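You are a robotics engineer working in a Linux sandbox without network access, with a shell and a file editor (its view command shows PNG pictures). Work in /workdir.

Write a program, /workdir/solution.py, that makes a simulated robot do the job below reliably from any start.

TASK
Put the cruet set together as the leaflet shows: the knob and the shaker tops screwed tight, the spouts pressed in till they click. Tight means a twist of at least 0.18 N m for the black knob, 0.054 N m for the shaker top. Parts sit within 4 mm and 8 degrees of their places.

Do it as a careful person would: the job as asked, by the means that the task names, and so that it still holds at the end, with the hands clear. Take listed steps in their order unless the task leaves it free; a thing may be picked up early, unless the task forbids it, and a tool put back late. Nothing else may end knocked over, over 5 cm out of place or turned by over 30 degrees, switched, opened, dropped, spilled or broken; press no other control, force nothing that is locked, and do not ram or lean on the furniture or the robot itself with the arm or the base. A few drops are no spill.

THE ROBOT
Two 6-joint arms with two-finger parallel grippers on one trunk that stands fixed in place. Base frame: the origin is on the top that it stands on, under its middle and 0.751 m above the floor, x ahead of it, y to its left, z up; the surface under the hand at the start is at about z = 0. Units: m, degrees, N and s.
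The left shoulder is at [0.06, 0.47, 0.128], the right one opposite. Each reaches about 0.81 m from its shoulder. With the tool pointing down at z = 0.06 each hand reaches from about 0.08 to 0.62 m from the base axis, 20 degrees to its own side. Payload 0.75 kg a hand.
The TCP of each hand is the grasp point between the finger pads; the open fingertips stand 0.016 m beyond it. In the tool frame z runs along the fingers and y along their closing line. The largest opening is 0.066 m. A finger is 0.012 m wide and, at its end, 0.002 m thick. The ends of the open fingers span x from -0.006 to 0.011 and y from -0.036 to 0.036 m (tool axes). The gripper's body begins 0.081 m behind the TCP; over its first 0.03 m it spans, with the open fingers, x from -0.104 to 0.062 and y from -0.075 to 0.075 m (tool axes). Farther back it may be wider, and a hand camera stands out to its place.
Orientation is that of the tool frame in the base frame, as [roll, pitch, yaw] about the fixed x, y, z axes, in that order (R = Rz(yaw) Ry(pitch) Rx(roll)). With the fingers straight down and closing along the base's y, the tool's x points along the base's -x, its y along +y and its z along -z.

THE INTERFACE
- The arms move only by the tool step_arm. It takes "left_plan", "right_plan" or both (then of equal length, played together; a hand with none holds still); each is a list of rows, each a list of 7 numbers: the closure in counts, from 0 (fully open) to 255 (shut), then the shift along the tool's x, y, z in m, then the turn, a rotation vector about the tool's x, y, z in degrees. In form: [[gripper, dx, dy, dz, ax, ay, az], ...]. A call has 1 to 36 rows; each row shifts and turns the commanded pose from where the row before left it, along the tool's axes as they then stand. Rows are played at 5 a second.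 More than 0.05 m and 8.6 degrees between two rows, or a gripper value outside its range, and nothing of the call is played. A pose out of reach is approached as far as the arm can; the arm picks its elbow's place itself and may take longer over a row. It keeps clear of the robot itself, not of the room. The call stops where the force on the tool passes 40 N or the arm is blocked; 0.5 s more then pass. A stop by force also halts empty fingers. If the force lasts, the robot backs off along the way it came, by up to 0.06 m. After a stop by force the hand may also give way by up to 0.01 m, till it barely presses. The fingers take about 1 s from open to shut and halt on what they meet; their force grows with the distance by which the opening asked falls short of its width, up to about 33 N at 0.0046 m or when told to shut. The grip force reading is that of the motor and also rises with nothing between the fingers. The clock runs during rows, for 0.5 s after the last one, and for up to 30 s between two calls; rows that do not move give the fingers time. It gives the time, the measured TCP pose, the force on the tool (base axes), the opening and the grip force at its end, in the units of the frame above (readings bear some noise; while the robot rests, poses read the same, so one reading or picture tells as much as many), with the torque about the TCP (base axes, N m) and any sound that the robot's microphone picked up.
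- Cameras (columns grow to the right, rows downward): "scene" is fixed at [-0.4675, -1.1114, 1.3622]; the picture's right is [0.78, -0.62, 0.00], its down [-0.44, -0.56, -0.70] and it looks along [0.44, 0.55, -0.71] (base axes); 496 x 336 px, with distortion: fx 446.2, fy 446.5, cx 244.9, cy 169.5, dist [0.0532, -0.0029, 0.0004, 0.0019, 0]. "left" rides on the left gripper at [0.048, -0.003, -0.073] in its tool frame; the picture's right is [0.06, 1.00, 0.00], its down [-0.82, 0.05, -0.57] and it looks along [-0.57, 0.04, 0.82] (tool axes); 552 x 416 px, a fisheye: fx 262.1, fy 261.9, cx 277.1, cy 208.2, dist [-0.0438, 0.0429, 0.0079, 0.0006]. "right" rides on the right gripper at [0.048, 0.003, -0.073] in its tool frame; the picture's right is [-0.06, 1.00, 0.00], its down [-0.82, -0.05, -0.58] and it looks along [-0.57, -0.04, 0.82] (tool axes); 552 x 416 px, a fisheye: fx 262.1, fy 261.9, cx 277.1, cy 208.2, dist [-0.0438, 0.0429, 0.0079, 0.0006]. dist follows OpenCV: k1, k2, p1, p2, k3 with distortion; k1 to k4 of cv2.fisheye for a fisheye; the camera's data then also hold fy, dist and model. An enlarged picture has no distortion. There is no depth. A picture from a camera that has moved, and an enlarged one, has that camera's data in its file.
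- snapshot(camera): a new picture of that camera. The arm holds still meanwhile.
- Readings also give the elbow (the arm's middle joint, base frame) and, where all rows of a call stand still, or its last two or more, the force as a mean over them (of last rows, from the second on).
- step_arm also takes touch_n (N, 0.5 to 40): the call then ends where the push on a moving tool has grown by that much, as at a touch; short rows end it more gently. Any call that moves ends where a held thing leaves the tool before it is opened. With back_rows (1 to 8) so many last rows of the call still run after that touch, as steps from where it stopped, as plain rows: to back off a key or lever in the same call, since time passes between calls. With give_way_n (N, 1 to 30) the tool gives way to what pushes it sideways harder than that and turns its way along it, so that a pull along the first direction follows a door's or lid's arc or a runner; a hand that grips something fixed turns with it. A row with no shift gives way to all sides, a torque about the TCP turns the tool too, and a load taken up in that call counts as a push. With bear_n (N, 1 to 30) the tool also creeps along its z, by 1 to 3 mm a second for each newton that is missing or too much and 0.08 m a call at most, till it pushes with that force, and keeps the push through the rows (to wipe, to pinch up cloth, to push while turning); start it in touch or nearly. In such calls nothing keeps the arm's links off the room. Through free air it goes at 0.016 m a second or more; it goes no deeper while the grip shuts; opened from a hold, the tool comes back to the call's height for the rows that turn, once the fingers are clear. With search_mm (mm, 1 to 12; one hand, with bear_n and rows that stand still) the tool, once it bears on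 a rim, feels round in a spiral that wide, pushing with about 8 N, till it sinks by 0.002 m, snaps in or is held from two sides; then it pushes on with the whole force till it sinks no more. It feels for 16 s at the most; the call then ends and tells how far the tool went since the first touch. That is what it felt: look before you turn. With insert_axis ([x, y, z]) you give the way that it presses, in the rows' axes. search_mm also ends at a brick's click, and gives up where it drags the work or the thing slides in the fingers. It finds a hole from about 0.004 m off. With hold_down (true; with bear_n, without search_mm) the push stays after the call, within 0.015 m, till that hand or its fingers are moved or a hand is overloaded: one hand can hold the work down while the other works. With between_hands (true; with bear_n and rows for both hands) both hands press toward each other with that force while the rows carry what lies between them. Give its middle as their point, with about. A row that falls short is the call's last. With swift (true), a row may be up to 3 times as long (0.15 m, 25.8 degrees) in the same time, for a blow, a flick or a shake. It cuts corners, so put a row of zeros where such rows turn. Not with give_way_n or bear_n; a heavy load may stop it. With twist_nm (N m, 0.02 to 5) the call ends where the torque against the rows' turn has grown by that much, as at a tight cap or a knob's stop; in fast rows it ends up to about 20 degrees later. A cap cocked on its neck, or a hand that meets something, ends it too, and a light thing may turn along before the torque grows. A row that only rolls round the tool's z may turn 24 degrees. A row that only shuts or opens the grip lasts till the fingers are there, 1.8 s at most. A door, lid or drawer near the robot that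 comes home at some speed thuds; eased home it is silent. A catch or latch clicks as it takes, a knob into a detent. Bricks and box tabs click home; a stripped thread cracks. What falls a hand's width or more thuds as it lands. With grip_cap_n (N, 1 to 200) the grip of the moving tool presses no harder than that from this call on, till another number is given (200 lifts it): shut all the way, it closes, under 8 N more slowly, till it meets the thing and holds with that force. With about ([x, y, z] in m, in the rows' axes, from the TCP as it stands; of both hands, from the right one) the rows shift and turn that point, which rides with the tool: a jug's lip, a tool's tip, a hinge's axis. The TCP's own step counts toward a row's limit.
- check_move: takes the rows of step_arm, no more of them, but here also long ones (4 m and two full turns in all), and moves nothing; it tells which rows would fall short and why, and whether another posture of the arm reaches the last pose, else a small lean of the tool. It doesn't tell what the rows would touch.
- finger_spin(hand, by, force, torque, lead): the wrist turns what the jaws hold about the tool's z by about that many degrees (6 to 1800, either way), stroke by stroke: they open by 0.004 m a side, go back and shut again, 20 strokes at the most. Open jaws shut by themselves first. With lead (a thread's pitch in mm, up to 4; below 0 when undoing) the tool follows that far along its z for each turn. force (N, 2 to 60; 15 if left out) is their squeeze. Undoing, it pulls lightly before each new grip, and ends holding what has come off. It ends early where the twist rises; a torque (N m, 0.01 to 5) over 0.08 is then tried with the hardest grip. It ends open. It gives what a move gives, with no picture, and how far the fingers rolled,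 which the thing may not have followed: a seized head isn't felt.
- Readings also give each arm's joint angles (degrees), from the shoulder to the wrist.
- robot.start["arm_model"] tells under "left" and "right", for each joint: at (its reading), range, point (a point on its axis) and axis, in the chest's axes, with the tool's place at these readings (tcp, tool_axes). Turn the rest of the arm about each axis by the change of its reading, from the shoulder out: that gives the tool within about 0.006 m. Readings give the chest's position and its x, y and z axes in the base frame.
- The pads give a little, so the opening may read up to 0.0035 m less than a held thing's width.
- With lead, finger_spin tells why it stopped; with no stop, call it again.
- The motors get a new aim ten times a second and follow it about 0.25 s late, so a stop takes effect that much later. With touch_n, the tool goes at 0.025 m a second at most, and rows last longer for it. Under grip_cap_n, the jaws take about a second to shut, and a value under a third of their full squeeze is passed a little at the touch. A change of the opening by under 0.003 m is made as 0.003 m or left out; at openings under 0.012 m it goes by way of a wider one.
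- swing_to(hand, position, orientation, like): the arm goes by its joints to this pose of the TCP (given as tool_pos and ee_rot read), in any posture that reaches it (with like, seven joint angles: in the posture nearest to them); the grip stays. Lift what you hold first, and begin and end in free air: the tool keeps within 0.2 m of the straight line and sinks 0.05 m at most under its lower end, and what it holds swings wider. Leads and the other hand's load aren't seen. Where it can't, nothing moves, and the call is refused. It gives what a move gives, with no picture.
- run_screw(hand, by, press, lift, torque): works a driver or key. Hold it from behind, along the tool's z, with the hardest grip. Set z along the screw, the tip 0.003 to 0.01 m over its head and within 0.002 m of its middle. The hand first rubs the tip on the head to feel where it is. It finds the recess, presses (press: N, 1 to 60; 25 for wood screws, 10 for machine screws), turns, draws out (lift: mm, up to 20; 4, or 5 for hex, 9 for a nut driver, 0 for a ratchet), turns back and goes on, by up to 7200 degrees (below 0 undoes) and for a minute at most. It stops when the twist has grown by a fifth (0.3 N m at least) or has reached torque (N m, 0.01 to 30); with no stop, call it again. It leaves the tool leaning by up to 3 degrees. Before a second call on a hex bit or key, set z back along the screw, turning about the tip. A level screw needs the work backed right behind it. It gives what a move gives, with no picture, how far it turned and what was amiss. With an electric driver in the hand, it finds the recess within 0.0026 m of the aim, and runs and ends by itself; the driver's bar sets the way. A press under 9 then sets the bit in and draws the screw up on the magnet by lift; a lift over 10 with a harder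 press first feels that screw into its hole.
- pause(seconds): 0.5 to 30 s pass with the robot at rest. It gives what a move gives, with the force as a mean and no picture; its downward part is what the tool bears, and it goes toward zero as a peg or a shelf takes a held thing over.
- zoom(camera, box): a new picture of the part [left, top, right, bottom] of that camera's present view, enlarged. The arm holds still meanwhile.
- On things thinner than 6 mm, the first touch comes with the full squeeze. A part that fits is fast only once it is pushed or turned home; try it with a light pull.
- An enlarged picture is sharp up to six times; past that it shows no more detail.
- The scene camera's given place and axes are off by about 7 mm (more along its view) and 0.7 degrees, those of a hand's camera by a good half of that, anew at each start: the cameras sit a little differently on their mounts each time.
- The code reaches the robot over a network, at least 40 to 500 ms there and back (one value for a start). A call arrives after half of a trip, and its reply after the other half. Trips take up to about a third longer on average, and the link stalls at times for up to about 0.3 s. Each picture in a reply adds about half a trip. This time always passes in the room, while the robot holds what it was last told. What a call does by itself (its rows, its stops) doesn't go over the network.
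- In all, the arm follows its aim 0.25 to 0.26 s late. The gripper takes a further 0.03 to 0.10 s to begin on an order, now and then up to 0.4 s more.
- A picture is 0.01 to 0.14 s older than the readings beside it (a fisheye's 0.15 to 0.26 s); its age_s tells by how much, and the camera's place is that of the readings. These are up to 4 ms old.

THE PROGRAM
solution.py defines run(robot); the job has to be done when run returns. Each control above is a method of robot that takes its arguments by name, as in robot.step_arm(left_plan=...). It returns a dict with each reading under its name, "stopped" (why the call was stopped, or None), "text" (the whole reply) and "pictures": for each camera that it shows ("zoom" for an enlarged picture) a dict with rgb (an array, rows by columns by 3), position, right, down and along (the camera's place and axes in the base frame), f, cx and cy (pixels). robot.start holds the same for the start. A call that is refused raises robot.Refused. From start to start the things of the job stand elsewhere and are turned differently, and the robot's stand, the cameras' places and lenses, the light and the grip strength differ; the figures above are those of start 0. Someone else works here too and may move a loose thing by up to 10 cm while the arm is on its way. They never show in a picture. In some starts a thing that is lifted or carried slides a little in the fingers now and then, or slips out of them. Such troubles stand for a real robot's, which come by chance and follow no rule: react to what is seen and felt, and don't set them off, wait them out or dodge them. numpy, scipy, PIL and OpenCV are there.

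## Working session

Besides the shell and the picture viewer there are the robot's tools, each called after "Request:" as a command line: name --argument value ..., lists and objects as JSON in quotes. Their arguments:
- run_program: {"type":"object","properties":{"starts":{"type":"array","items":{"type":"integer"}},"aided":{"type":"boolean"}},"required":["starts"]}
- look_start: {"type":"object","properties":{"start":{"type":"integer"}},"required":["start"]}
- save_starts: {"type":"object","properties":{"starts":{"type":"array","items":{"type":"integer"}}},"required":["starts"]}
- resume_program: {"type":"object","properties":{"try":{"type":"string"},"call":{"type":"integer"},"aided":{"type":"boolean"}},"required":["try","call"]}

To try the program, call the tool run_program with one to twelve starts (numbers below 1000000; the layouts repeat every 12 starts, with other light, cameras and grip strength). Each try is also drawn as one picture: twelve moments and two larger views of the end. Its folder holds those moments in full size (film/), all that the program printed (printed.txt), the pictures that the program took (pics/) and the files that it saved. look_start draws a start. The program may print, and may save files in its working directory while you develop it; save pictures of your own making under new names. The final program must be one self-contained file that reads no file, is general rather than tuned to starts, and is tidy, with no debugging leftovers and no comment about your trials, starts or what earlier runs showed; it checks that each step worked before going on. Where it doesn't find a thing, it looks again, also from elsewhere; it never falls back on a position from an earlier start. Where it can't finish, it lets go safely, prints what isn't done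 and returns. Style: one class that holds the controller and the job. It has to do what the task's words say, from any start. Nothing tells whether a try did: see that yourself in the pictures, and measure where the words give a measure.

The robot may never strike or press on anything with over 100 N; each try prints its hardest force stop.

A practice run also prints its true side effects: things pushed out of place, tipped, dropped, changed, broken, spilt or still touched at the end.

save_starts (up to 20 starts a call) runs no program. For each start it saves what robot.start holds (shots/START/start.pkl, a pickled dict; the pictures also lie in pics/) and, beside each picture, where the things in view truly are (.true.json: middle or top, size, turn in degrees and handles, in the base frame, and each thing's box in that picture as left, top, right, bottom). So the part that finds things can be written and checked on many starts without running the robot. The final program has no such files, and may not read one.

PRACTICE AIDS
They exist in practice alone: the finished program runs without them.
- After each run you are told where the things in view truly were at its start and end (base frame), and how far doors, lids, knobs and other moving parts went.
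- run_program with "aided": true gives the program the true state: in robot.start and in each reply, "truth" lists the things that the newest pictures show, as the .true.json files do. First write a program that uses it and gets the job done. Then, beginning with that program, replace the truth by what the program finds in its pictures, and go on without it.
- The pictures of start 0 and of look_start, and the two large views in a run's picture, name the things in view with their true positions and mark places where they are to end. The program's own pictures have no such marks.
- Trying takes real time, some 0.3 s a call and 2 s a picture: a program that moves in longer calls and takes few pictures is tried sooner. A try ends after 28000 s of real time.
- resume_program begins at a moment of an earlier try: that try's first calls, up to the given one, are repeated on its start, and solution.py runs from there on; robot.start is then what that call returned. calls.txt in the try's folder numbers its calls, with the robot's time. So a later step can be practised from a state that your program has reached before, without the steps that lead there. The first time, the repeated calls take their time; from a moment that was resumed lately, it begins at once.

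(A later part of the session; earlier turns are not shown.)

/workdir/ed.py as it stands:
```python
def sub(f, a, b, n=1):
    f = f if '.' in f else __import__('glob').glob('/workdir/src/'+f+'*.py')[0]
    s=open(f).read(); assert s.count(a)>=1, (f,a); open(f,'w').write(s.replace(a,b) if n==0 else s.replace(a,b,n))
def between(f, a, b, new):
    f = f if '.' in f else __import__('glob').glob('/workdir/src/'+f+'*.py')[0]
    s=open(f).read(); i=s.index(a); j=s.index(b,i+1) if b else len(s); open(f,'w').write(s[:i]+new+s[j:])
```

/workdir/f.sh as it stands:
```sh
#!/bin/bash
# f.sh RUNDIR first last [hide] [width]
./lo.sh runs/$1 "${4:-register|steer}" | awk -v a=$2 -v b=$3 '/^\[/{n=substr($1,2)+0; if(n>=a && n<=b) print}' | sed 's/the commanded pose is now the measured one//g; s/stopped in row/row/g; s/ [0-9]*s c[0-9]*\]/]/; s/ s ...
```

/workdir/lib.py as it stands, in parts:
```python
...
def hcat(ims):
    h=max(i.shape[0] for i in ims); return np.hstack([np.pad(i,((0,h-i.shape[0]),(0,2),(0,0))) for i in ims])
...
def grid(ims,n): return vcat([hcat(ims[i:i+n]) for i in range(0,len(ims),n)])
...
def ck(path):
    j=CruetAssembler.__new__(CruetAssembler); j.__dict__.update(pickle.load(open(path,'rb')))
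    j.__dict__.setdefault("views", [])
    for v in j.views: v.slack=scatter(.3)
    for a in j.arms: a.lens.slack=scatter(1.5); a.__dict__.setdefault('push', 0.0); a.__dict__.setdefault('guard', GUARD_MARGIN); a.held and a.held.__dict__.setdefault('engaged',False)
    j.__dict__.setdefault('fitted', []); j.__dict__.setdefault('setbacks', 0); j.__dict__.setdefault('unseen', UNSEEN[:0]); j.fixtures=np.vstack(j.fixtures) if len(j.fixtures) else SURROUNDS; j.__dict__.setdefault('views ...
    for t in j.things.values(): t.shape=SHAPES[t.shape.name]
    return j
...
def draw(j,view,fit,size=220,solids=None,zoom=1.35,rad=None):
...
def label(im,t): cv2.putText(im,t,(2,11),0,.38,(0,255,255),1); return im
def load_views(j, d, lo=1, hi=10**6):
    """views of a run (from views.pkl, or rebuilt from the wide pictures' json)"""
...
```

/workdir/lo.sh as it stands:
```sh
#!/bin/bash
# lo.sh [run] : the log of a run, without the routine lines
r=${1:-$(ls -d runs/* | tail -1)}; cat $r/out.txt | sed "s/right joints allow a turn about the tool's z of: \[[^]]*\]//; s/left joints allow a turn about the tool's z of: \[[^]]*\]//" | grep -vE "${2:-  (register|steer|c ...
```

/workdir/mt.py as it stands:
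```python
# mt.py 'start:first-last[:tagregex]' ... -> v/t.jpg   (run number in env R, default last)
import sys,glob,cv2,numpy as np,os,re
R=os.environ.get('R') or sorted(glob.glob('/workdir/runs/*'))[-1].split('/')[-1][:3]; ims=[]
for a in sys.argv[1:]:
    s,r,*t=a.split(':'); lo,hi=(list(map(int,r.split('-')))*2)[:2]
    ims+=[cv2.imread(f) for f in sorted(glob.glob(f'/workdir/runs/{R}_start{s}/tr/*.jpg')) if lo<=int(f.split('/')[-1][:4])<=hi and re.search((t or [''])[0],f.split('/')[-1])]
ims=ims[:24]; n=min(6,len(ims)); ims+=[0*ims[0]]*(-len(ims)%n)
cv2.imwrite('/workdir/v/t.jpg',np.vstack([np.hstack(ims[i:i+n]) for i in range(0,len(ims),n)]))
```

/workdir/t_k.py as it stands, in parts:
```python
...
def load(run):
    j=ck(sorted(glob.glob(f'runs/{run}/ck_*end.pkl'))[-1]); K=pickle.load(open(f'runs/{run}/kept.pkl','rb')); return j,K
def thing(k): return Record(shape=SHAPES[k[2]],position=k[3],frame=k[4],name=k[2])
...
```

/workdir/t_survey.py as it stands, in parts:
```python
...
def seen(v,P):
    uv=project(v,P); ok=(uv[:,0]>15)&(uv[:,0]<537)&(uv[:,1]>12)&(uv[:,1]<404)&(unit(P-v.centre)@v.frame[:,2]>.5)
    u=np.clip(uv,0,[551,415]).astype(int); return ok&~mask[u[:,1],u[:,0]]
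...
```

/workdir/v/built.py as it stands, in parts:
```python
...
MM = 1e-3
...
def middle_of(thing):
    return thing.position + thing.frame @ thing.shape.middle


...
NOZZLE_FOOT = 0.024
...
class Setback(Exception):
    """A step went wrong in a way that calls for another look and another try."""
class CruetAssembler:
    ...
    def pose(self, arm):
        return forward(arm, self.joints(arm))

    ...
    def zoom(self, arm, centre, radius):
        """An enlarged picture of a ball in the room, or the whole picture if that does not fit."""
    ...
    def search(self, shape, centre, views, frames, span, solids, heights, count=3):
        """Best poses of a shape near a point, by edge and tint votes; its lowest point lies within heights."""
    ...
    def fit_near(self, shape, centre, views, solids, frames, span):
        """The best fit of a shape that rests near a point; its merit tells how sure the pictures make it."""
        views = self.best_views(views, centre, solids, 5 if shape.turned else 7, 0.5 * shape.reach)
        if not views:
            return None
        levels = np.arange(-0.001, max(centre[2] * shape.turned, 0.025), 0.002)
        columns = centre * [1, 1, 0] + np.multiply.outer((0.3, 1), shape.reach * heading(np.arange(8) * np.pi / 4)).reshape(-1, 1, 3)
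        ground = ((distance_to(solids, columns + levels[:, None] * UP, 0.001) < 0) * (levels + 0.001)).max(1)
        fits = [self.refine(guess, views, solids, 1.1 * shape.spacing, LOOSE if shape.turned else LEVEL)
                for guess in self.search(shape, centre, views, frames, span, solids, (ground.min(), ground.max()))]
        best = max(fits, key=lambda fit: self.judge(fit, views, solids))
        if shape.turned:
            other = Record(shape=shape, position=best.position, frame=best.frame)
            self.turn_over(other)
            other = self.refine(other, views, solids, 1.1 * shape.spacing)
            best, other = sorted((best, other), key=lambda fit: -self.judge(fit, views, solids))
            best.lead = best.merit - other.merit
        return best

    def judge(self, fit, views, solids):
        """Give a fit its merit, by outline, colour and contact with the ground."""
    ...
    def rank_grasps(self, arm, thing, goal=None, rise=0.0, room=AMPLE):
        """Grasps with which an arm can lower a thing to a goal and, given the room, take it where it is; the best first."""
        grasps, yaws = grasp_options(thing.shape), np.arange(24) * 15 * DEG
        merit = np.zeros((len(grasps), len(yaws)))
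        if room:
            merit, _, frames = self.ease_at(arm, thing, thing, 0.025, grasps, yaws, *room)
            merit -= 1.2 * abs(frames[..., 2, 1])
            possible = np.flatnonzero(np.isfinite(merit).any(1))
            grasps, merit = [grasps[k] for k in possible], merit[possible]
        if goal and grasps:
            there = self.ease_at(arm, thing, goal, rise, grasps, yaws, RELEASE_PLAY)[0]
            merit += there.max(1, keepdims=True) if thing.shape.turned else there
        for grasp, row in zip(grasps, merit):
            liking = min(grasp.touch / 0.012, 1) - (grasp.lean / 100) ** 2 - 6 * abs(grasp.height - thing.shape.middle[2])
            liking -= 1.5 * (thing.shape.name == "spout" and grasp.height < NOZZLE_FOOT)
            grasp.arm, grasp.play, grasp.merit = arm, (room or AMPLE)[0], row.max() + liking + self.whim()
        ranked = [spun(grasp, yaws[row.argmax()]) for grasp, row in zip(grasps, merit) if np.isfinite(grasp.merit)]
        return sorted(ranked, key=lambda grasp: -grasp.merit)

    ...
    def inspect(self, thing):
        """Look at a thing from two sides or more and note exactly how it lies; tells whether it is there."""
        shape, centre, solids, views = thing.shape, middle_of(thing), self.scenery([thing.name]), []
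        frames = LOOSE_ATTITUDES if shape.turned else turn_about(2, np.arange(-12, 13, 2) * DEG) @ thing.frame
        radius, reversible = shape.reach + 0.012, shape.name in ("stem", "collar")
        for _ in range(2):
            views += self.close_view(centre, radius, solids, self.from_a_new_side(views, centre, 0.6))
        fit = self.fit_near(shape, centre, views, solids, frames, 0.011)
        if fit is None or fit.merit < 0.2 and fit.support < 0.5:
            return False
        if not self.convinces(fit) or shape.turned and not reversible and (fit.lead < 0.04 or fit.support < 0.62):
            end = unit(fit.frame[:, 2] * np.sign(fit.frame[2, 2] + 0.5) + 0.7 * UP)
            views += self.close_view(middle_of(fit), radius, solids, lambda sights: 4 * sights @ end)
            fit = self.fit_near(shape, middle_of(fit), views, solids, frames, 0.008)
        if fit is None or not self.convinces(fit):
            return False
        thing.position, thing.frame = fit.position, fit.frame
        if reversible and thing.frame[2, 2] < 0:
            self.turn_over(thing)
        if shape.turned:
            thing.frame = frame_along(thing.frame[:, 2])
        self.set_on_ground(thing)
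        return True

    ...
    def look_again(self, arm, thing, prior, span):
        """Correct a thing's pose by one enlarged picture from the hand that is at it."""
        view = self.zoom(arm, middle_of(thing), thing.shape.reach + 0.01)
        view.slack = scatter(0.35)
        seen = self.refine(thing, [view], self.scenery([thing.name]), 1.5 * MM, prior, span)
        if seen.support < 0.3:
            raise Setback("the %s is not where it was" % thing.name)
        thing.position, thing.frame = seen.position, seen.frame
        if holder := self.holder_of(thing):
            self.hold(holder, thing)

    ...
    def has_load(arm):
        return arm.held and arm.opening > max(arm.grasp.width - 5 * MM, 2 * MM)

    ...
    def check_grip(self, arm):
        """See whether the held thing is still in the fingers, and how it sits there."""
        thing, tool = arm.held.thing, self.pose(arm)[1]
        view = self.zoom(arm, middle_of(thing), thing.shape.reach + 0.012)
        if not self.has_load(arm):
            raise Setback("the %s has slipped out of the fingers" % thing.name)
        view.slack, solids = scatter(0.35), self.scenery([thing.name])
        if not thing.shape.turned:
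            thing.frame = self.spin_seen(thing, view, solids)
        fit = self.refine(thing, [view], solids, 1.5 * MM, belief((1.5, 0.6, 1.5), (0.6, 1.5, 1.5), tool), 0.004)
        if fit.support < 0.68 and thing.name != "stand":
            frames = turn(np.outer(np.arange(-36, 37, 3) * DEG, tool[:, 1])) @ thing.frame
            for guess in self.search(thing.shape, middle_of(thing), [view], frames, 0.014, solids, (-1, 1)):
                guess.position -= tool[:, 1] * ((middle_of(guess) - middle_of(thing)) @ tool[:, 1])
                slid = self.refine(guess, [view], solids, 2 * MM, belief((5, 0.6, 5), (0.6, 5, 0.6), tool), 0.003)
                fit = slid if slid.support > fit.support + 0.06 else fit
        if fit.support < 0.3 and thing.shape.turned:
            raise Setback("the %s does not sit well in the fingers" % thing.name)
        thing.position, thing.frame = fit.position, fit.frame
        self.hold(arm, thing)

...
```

View /workdir/v/t.jpg

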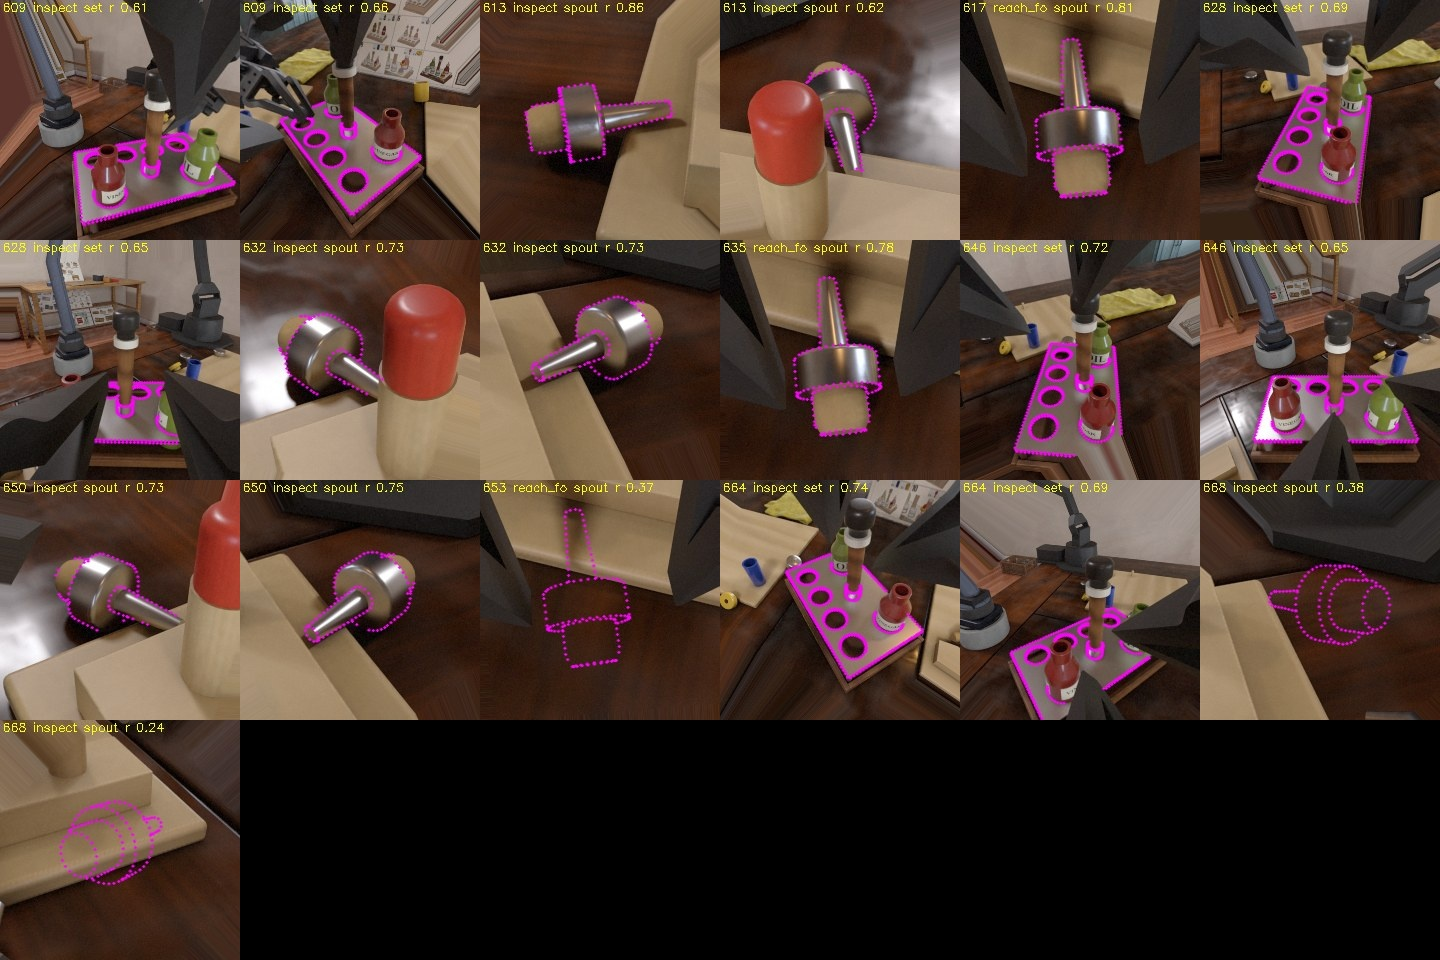

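```bash
cd /workdir && grep -h " salt " v/flip?.txt | cut -c1-120; cat runs/04[2345]*/out.txt | python3 -c "
import sys,re,collections,numpy as np
D=collections.defaultdict(list)
for l in sys.stdin:
    m=re.search(r'\]    (reach_for|screw_tight|check_grip|sight_in|seen_height|see_in_seat|register) (\w+) sup (\S+)',l)
    if m: D[m[1].replace('seen_height','see_in_seat'),m[2]].append(float(m[3]))
for w in 'reach_for screw_tight see_in_seat'.split():
    print(w, '; '.join('%s %d %s'%(k[1],len(v),np.sort(v)[:3]) for k,v in D.items() if k[0]==w))
"; ./f.sh 045_start33 530 581 "register|steer" 130
```

```text
045_start33 764 salt 2 tilt 90 true 90 merit 0.66 0.24 sup 0.85 0.39 m/n 113/129 66/166 ev 63.6
045_start34 572 salt 2 tilt 90 true 90 merit 0.73 0.36 sup 0.81 0.46 m/n 131/158 78/166 ev 56.9
044_start20 63 salt 2 tilt 65 true 65 merit 0.56 0.30 sup 0.85 0.52 m/n 154/178 87/165 ev 61.6
044_start20 662 salt 2 tilt 0 true 0 merit 0.60 0.31 sup 0.80 0.43 m/n 149/182 64/144 ev 68.4
043_start19 564 salt 2 tilt 1 true ? merit 0.47 0.23 sup 0.77 0.61 m/n 114/146 63/100 ev 31.4
045_start36 576 salt 2 tilt 180 true 0 merit 0.33 0.51 sup 0.54 0.80 m/n 68/122 142/175 ev -50.5
045_start37 521 salt 2 tilt 0 true 0 merit 0.54 0.26 sup 0.81 0.44 m/n 146/178 58/130 ev 66.5
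045_start26 582 salt 2 tilt 0 true 0 merit 0.66 0.30 sup 0.81 0.41 m/n 153/185 52/123 ev 73.2
reach_for stand 25 [0.53 0.53 0.61]; rack 32 [0.37 0.38 0.39]; stem 14 [0.78 0.78 0.8 ]; collar 14 [0.89 0.92 0.92]; knob 31 [0.75 0.78 0.78]; oil 14 [0.66 0.72 0.73]; vinegar 14 [0.73 0.73 0.76]; spout 33 [0.36 0.5  0.57]; salt 14 [0.67 0.76 0.79]; pepper 12 [0.68 0.7  0.75]; sugar 10 [0.78 0.8  0.81]; top 53 [0.42 0.69 0.69]; pot 8 [0.86 0.87 0.88]; liner 7 [0.86 0.89 0.91]; lid 7 [0.86 0.86 0.9 ]; dipper 7 [0.73 0.75 0.76]
screw_tight knob 84 [0.76 0.78 0.78]; top 114 [0.75 0.78 0.78]
see_in_seat rack 15 [0.47 0.61 0.63]; stem 14 [0.67 0.69 0.75]; collar 14 [0.82 0.84 0.84]; knob 16 [0.5  0.64 0.69]; oil 14 [0.69 0.7  0.7 ]; vinegar 14 [0.68 0.69 0.72]; spout 25 [0.7 0.7 0.7]; salt 11 [0.57 0.6  0.62]; pepper 9 [0.66 0.68 0.69]; sugar 9 [0.65 0.67 0.67]; top 25 [0.51 0.57 0.7 ]; pot 7 [0.79 0.81 0.84]; liner 7 [0.69 0.78 0.78]; lid 7 [0.88 0.9  0.9 ]; dipper 7 [0.79 0.83 0.84]
[534]    check_grip vinegar sup 0.33 n 83 d [-0.2  0.3 -0.1] rot [-0.1  0.   0.1]
[534]    check_grip vinegar sup 0.34 n 69 d [-1.7  2.6 -1.7] rot [-0.8 -0.9  0.1]
[534]    check_grip vinegar sup 0.30 n 75 d [ 2.5 -3.1  0.3] rot [-0.3 -0.2 -0. ]
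[534]    check_grip vinegar sup 0.30 n 72 d [ 1.4 -0.6  0.3] rot [ 0.6  0.5 -0. ]
[534]   width 42.9 force 16.4
[538]    check_grip vinegar sup 0.43 n 82 d [-0.6 -0.2  0.6] rot [-0.4  0.2  0.3]
[538]    check_grip vinegar sup 0.31 n 79 d [ 0.6 -0.4  3.5] rot [-0.5  1.2  0. ]
[538]    check_grip vinegar sup 0.46 n 85 d [-4.8 -1.4 -1.5] rot [-0.7  1.8  0. ]
[538]    check_grip vinegar sup 0.37 n 89 d [2.6 0.1 3.1] rot [ 0.4 -0.3  0. ]
[540]    sight_in vinegar sup 0.63 n 34 d [ 0.2  0.2 -4.7] rot [-1.4  0.5 -0. ]
[543]    sight_in vinegar sup 0.54 n 111 d [0.8 0.2 3.4] rot [-0.7  0.1  0. ]
[545]   lower to 26.8 short 0.3 off [-0.   0.1] F [-0.1, 0.1, 0.1]
[547]   lower to 18.1 short 4.2 off [2.  0.4] F [-2.0, -4.5, 13.0]
[548]   circle 1.0 at 17.8 short 4.5 off [1.5 0.8] F [0.9, 2.1, 1.3]
[549]   circle 1.6 at 17.8 short 4.4 off [0.7 1. ] F [0.1, 1.5, 2.1]
[550]   circle 2.2 at 17.8 short 4.3 off [-0.2  1.9] F [-2.6, -4.1, 5.9]
[551]   circle 2.8 at 17.8 short 4.3 off [0.4 0.8] F [0.3, 1.5, -0.6]
[552]   circle 3.4 at 16.8 short 5.2 off [1.3 1.9] F [1.0, 1.4, 3.3]
[553]   circle 1.8 at 14.3 short 6.8 off [0.  1.8] F [-4.3, -4.1, 9.0]
[554]   circle 4.0 at 16.8 short 4.2 off [-0.5  1.1] F [-2.0, -4.0, 7.3]
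[555]   circle 2.6 at 14.3 short 6.3 off [0.2 1.8] F [-2.3, -5.6, 9.8]
[555] SETBACK the vinegar does not go into its place @ fit_part>feed
[558] ===== vinegar 1
[562]    inspect set merit 0.47 lead 0.00 sup 0.74 d [ 0.6  1.9 -0.3] tilt 0 
[564]    check_grip vinegar sup 0.40 n 84 d [-0.5  0.1 -0. ] rot [ 0.2  0.1 -0.2]
[564]    check_grip vinegar sup 0.36 n 86 d [-1.4  0.3  1.6] rot [ 0.2 -1.6 -0. ]
[564]    check_grip vinegar sup 0.44 n 74 d [ 1.2 -0.8 -5.1] rot [0.2 2.2 0.1]
[564]    check_grip vinegar sup 0.40 n 88 d [ 3.5  1.  -0.7] rot [-0.3  4.2 -0. ]
[566]    sight_in vinegar sup 0.64 n 34 d [-1.8 -1.3 -2.9] rot [-0.2  0.4  0. ]
[569]    sight_in vinegar sup 0.55 n 120 d [1.2 0.5 1.9] rot [-0.9  0.8  0. ]
[571]   lower to 26.9 short -0.4 off [-0.4  0.1] F [0.5, 0.9, -0.8]
[572]   lower to 17.5 short 1.8 off [0.3 0.3] F [0.4, -0.5, 3.1]
[573]   lower to 10.3 short 8.5 off [1.3 1.4] F [-3.2, -4.5, 15.0]
[574]   circle 1.0 at 14.3 short 4.4 off [0.3 1.2] F [1.3, 2.0, 2.7]
[575]   circle 1.6 at 14.3 short 4.5 off [0.8 1.6] F [0.3, 1.3, 0.6]
[576]   circle 2.2 at 14.3 short 4.5 off [0.9 1.6] F [-2.7, -2.9, 6.0]
[577]   circle 2.8 at 14.3 short 4.5 off [1.1 2.1] F [1.1, 3.9, 1.9]
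[578]   circle 3.4 at 13.3 short 5.4 off [1.1 2.1] F [0.8, 2.2, 2.7]
[579]   circle 1.8 at 10.8 short 7.6 off [1.2 2.5] F [-1.8, -4.3, 9.9]
[580]   circle 4.0 at 13.3 short 5.3 off [2.2 2.3] F [-0.1, 2.4, 3.3]
[581]   circle 2.6 at 10.8 short 7.5 off [2.4 2.3] F [0.4, 1.6, 4.5]
[581] SETBACK the vinegar does not go into its place @ fit_part>feed
```

```bash
cd /workdir && ./f.sh 045_start33 518 533 "register|steer" 150; ./f.sh 045_start33 582 602 "register|steer" 130; R=045 python3 mt.py '33:526-543:insp|reach|sight|regi' '33:534-534' '33:566-569'; K=vinegar,rack python3 - <<'E'
import pickle,numpy as np
f=open('runs/045_start33/views.pkl','rb')
while True:
    try: r=pickle.load(f)
    except EOFError: break
    if 520<r['call']<606: print(r['call'],[(k,np.round(np.array(t['centre'])*1000).tolist(),t.get('tilt'),t.get('yaw')) for k in ('vinegar','rack') for t in r['truth'].get(k,[])])
E
```

```text
[518]    see_in_seat oil sup 0.79 n 50 d [-0.2 -0.9 -1.1] rot [-0.4  1.5  0. ]
[518]   seen height -1.1
[518] DONE oil oil [0, -1, 0] t0
[518] ===== vinegar 0
[522]    inspect set merit 0.30 lead 0.00 sup 0.64 d [-0.1 -0.7 -0. ] tilt 0 
[526]    inspect vinegar merit 0.53 lead 0.32 sup 0.77 d [ 0.8  0.5 -1.3] tilt 0 TRUE [-1.5  0.7  0.2] tilt 0
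[526] pick vinegar right lean 15 h 52 touch 21 merit 2.96 at [ 426.5 -309.7   11.2] z [ 1.5 -2.1 -9.7]
[529]    reach_for vinegar sup 0.73 n 81 d [ 0.3  0.2 -0.3] rot [-0.1 -0.1  0. ]
[586] ===== vinegar 2
[590]    inspect set merit 0.43 lead 0.00 sup 0.76 d [ 1.3  1.4 -0. ] tilt 0 
[592]    check_grip vinegar sup 0.41 n 86 d [-0.7  0.1  0.3] rot [-0.   0.8 -0.1]
[592]    check_grip vinegar sup 0.40 n 88 d [ 5.4  0.9 -0.9] rot [-1.1  5.9  0.2]
[592]    check_grip vinegar sup 0.70 n 83 d [-0.5  0.  -6.5] rot [-0.5  2.3  0.1]
[592]    check_grip vinegar sup 0.39 n 82 d [-2.6 -0.3 -1.9] rot [ 0.2 -1.2 -0. ]
[594]    sight_in vinegar sup 0.89 n 33 d [0.5 0.6 0. ] rot [-0.2 -0.1 -0. ]
[597]    sight_in vinegar sup 0.87 n 125 d [0.7 0.6 0.3] rot [-0.3  0.   0. ]
[599]   lower to 26.2 short 1.1 off [-0.2 -0.9] F [0.7, 0.2, -1.0]
[600]   lower to 18.3 short 0.4 off [-0.5 -0.7] F [-0.7, 0.6, -0.9]
[601]   lower to 9.8 short 1.4 off [-0.2 -0.2] F [0.8, 0.8, 0.0]
[602]   lower to -2.5 short 2.6 off [-0.1 -0.2] F [0.1, -0.7, 4.3]
522 [('vinegar', [425.0, -309.0, 64.0], 0, 22.0), ('rack', [242.0, -9.0, 40.0], 0, -126.0)]
524 [('vinegar', [425.0, -309.0, 64.0], 0, 22.0), ('rack', [242.0, -9.0, 40.0], 0, -126.0)]
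526 [('vinegar', [425.0, -309.0, 64.0], 0, 22.0), ('rack', [242.0, -9.0, 40.0], 0, -126.0)]
529 [('vinegar', [425.0, -309.0, 64.0], 0, 22.0), ('rack', [242.0, -9.0, 40.0], 0, -126.0)]
534 [('vinegar', [425.0, -310.0, 69.0], 1, 24.0), ('rack', [242.0, -9.0, 40.0], 0, -126.0)]
538 [('vinegar', [230.0, -87.0, 105.0], 1, 93.0), ('rack', [242.0, -9.0, 40.0], 0, -126.0)]
540 [('vinegar', [229.0, -85.0, 89.0], 1, 93.0), ('rack', [242.0, -9.0, 40.0], 0, -126.0)]
542 [('vinegar', [229.0, -85.0, 89.0], 1, 93.0), ('rack', [242.0, -9.0, 40.0], 0, -126.0)]
543 [('vinegar', [229.0, -85.0, 89.0], 1, 93.0), ('rack', [242.0, -9.0, 40.0], 0, -126.0)]
560 [('vinegar', [228.0, -83.0, 164.0], 0, 93.0), ('rack', [242.0, -9.0, 40.0], 0, -126.0)]
562 [('vinegar', [228.0, -83.0, 164.0], 0, 93.0), ('rack', [242.0, -9.0, 40.0], 0, -126.0)]
564 [('vinegar', [229.0, -87.0, 107.0], 1, 92.0), ('rack', [242.0, -9.0, 40.0], 0, -126.0)]
566 [('vinegar', [228.0, -84.0, 91.0], 1, 92.0), ('rack', [242.0, -9.0, 40.0], 0, -126.0)]
568 [('vinegar', [228.0, -84.0, 91.0], 1, 92.0), ('rack', [242.0, -9.0, 40.0], 0, -126.0)]
569 [('vinegar', [228.0, -84.0, 91.0], 1, 92.0), ('rack', [242.0, -9.0, 40.0], 0, -126.0)]
588 [('vinegar', [230.0, -84.0, 166.0], 2, 93.0), ('rack', [242.0, -8.0, 40.0], 0, -126.0)]
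590 [('vinegar', [230.0, -84.0, 166.0], 2, 93.0), ('rack', [242.0, -8.0, 40.0], 0, -126.0)]
592 [('vinegar', [228.0, -84.0, 110.0], 2, 88.0), ('rack', [242.0, -8.0, 40.0], 0, -126.0)]
594 [('vinegar', [229.0, -84.0, 107.0], 1, 88.0), ('rack', [242.0, -8.0, 40.0], 0, -126.0)]
596 [('vinegar', [229.0, -84.0, 107.0], 1, 88.0), ('rack', [242.0, -8.0, 40.0], 0, -126.0)]
597 [('vinegar', [229.0, -84.0, 107.0], 1, 88.0), ('rack', [242.0, -8.0, 40.0], 0, -126.0)]
605 [('vinegar', [228.0, -86.0, 68.0], 0, 88.0), ('rack', [242.0, -8.0, 40.0], 0, -126.0)]
```

View /workdir/v/t.jpg

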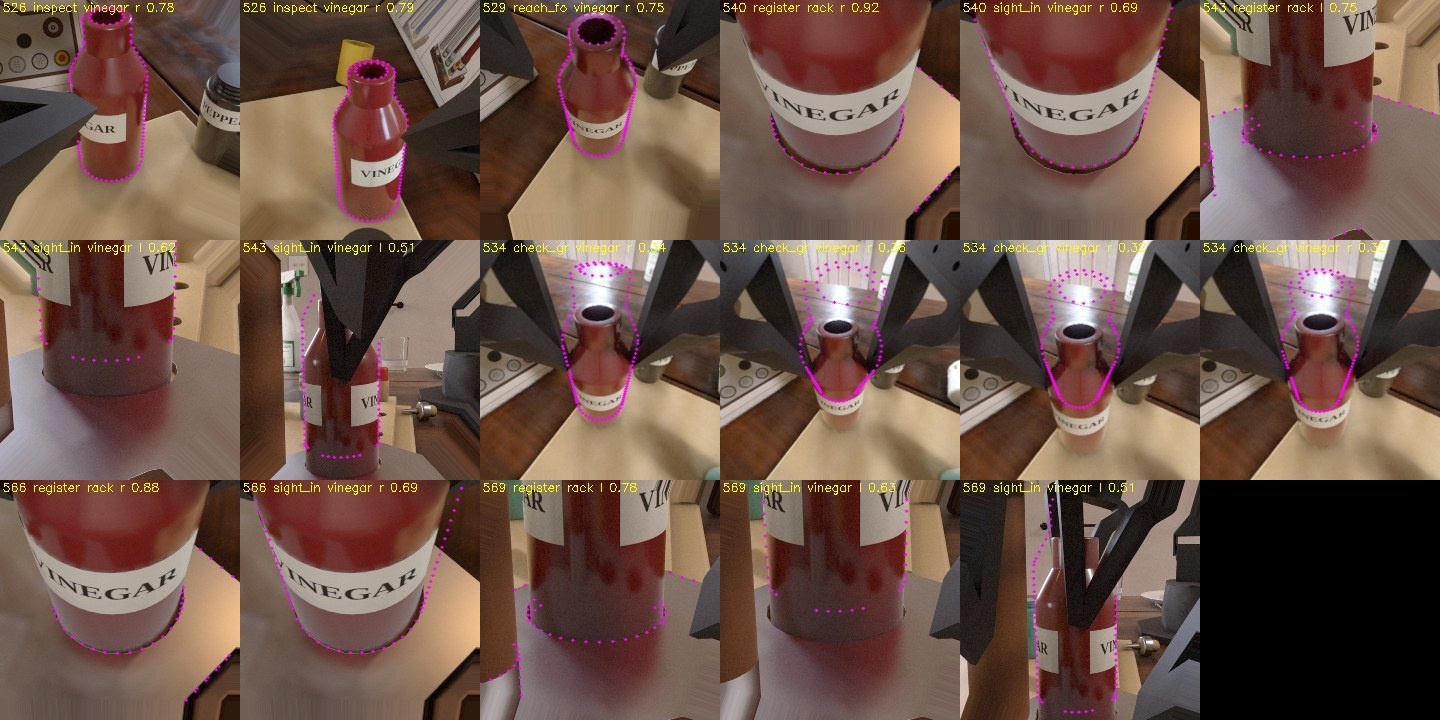

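```bash
cd /workdir && python3 - <<'E'
from ed import *
sub('f_h','''            for guess in self.search(thing.shape, middle_of(thing), [view], frames, 0.014, solids, (-1, 1)):
''','''            for guess in self.search(thing.shape, middle_of(thing), [view], frames, span, solids, (-1, 1), 4):
''')
sub('f_h','''        view = self.zoom(arm, middle_of(thing), thing.shape.reach + 0.012)
        if not self.has_load(arm):''','''        span = np.clip(0.5 * thing.shape.reach, 0.014, 0.03)
        view = self.zoom(arm, middle_of(thing), thing.shape.reach + span)
        if not self.has_load(arm):''')
sub('f_h','''        if seen.support < 0.3:
            raise Setback("the %s is not where it was" % thing.name)''','''        if seen.support < 0.45:
            raise Setback("the %s is not where it was" % thing.name)''')
sub('c_w','''            best, other = sorted((best, other), key=lambda fit: -self.judge(fit, views, solids))
            best.lead = best.merit - other.merit
        return best
''','''            self.judge(other, views, solids)
            best, other = sorted((best, other), key=lambda fit: -self.evidence(fit))
            best.lead = self.evidence(best) - self.evidence(other)
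        return best

    @staticmethod
    def evidence(fit):
        """What speaks for a fit against its reverse: each edge found counts for it, each edge missed counts against it."""
        found, expected, _ = fit.tally.sum(0)
        return 60 * fit.merit + found - 0.66 * expected
''')
sub('f_h','(fit.lead < 0.04 or fit.support < 0.62)','(fit.lead < 12 or fit.support < 0.62)')
sub('e_g','''            liking -= 1.5 * (thing.shape.name == "spout" and grasp.height < NOZZLE_FOOT)
''','''            liking -= 0.03 * max(NOZZLE_FOOT / MM + 10 - grasp.height / MM, 0) * (thing.shape.name == "spout" and grasp.height < NOZZLE_FOOT)
''')
E
cat > t_cg.py <<'E'
from lib import *
d='runs/045_start33'
ims=[]
for call in (534,538,564):
    j=ck(d+'/ck_0555_setback.pkl'); a=j.arms[1]; v=load_views(j,d,call,call)[0]
    a.reading=v.reading; p,f=j.pose(a); t=a.held.thing
    if call<560: a.held.position=a.held.position+ a.held.frame@(np.zeros(3))
    t.position,t.frame=p+f@a.held.position,f@a.held.frame; p0=t.position.copy()
    j.zoom=lambda *x: v; t0=time.time(); j.check_grip(a); print(call,(t.position-p0)/MM,time.time()-t0, (np.array(v.truth['vinegar'][0]['centre'])-middle_of(t))/MM)
    ims.append(draw(j,v,t,300))
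cv2.imwrite('v/t.jpg',hcat(ims))
E
python3 t_cg.py; ./f.sh 045_start26 113 140 "register|steer|check_grip" 130;  ./f.sh 045_start33 135 163 "register|steer|check_grip" 130
```

```text
534 [ 0.6  -0.07 23.61] 0.17417478561401367 [  7.07 -12.92 -41.63]
538 [ 0.06  0.51 -0.05] 0.1639881134033203 [ -0.87  -0.67 -18.54]
564 [-1.95 -0.31 26.18] 0.16302752494812012 [  5.09   1.58 -43.98]
[114]   width 22.9 force 33.4
[121]    sight_in rack sup 0.61 n 609 d [-2.8 -3.1 -0.2] rot [ 0.3 -0.5  0.4]
[125]    sight_in rack sup 0.64 n 1211 d [-3.5 -1.7  2.1] rot [ 0.3 -0.2  0.2]
[128]   lower to 135.1 short 6.0 off [-0.2 -1.6] F [0.6, 2.3, 9.2]
[129]   circle 1.0 at 136.6 short 4.6 off [ 0.3 -1.7] F [-2.2, 2.7, 0.1]
[130]   circle 1.6 at 136.6 short 4.9 off [ 1.  -2.5] F [2.3, -3.7, 1.1]
[131]   circle 2.2 at 136.6 short 4.8 off [ 0.4 -1.5] F [2.2, -4.1, 1.4]
[132]   circle 2.8 at 136.6 short 4.9 off [ 0.6 -2.9] F [2.9, -3.9, 1.2]
[133]   circle 3.4 at 135.6 short 5.9 off [-0.2 -2.6] F [1.8, -2.7, 0.3]
[134]   circle 1.8 at 133.1 short 8.5 off [ 0.4 -3.2] F [2.6, -3.4, 2.1]
[135]   circle 4.0 at 135.6 short 5.8 off [-0.2 -2.2] F [-2.7, 4.6, 2.8]
[136]   circle 2.6 at 133.1 short 8.4 off [-0.6 -2.5] F [-1.7, 4.3, 2.5]
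[136] SETBACK the rack does not go into its place @ fit_part>feed
[138] ===== rack 1
[137]    sight_in rack sup 0.70 n 430 d [-1.4 -1.7  0.7] rot [-0.1 -0.1  0.3]
[140]    sight_in rack sup 0.67 n 1057 d [-1.4 -1.6  0.7] rot [-0.2 -0.2  0.3]
[142]   lower to 134.6 short -0.1 off [-0.4 -0.6] F [0.5, -0.1, -0.5]
[143]   lower to 125.5 short 0.8 off [ 0.1 -0.9] F [0.4, 0.5, -1.9]
[144]   lower to 117.3 short 7.6 off [-0.4 -1.1] F [-0.1, 7.4, 10.1]
[145]   circle 1.0 at 120.4 short -0.9 off [-0.  -0.5] F [0.6, -0.4, -0.8]
[146]   lower to 105.5 short -0.1 off [-0.2 -0.3] F [0.4, 1.2, 0.2]
[147]   lower to 91.4 short -2.1 off [ 0.9 -0. ] F [-0.3, 0.6, -1.3]
[148]   lower to 75.3 short -0.5 off [ 0.5 -0.2] F [-0.1, 0.1, -1.7]
[149]   lower to 60.8 short -0.3 off [-0.3 -0.6] F [-0.5, -0.3, -2.3]
[150]   lower to 46.5 short -0.3 off [-0.1 -0.2] F [0.2, -1.6, -0.4]
[151]   lower to 32.2 short -0.8 off [ 0.5 -0. ] F [0.4, -0.3, -0.8]
[152]   lower to 17.4 short -0.8 off [-0.   0.2] F [0.9, -0.4, -1.7]
[153]   lower to 2.5 short 4.2 off [ 0.6 -0.9] F [-0.1, 2.5, 4.8]
[154]   circle 1.0 at 2.2 short 4.6 off [-0.  -1.5] F [-3.8, 6.1, 2.9]
[155]   circle 1.6 at 2.2 short 4.5 off [ 0.4 -1.4] F [2.5, -2.5, 0.1]
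[156]   circle 2.2 at 2.2 short 4.4 off [ 0.3 -1.6] F [-3.0, 4.0, 2.2]
[157]   circle 2.8 at 2.2 short 4.4 off [ 0.1 -1.8] F [-2.8, 4.4, 2.3]
[158]   circle 3.4 at 1.2 short 5.6 off [ 1.1 -2.1] F [2.7, -1.5, 1.2]
[159]   circle 1.8 at -1.3 short 8.0 off [ 0.5 -3.2] F [-3.4, 7.1, 6.0]
[160]   circle 4.0 at 1.2 short 5.5 off [-0.4 -2.6] F [2.2, -1.4, 0.8]
[161]   circle 2.6 at -1.3 short 8.0 off [ 1.  -3.5] F [-3.3, 4.3, 5.7]
[161] SETBACK the rack does not go into its place @ fit_part>feed
[163] ===== rack 1
```

```bash
cd /workdir && cat > t_cg.py <<'E'
from lib import *
d='runs/045_start33'
ims=[]
for call in (534,538,564):
    j=ck(d+'/ck_0555_setback.pkl'); a=j.arms[1]; v=load_views(j,d,call,call)[0]
    a.reading=v.reading; p,f=j.pose(a); t=a.held.thing
    t.position,t.frame=p+f@a.held.position,f@a.held.frame; p0=t.position.copy()
    R=j.refine
    def ref(g,*x):
        r=R(g,*x); print('   ',(g.position-p0)/MM,(r.position-p0)/MM,'sup %.2f'%r.support,r.tally[0]); ims.append(label(draw(j,v,r,260,rad=.09),'%.2f'%r.support)); return r
    j.refine=ref
    j.zoom=lambda *x: v; t0=time.time(); j.check_grip(a); print(call,(t.position-p0)/MM,time.time()-t0, (np.array(v.truth['vinegar'][0]['centre'])-middle_of(t))/MM)
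cv2.imwrite('v/t.jpg',grid(ims,5))
E
python3 t_cg.py
```

```text
    [0. 0. 0.] [ 0.6  -0.08 -0.48] sup 0.37 [32.91 85.56 85.56]
    [  9.56 -13.75  19.45] [  9.58 -13.19  18.65] sup 0.36 [27.   71.55 71.55]
    [ 16.17 -23.13   9.91] [ 18.77 -26.15   9.76] sup 0.31 [23.65 74.51 74.51]
    [ 20.23 -28.88   3.55] [ 20.41 -28.39   4.91] sup 0.32 [24.27 73.18 74.18]
    [-0.12  0.03 24.08] [ 0.6  -0.07 23.61] sup 0.50 [28.06 53.1  72.7 ]
534 [ 0.6  -0.07 23.61] 0.21091246604919434 [  7.07 -12.92 -41.63]
    [0. 0. 0.] [ 0.06  0.51 -0.05] sup 0.40 [35.12 84.43 85.1 ]
    [-3.53 -0.91 25.69] [-1.34  0.15 25.15] sup 0.45 [28.71 60.83 71.83]
    [12.24  2.87 12.97] [15.9   4.54 14.71] sup 0.41 [35.6  84.61 86.43]
    [28.01  6.65  0.24] [24.67  5.38 -1.62] sup 0.32 [28.59 87.24 87.24]
    [-14.52  -3.47   6.7 ] [-10.62  -3.5   10.53] sup 0.26 [21.81 79.35 80.35]
538 [ 0.06  0.51 -0.05] 0.21283578872680664 [ -0.87  -0.67 -18.54]
    [0. 0. 0.] [-0.65  0.13 -0.19] sup 0.39 [34.48 84.95 84.95]
    [-6.22 -1.86 25.48] [-1.95 -0.31 26.18] sup 0.51 [32.12 60.17 72.16]
    [ 9.54  1.95 12.76] [ 7.36  1.56 12.79] sup 0.34 [30.61 86.92 89.6 ]
    [25.31  5.76  0.04] [24.15  6.69 -0.84] sup 0.32 [28.06 84.77 87.08]
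    [-1.54 -0.31 -2.53] [-2.53 -0.96 -7.62] sup 0.44 [34.28 74.11 75.11]
564 [-1.95 -0.31 26.18] 0.23475861549377441 [  5.09   1.58 -43.98]
```

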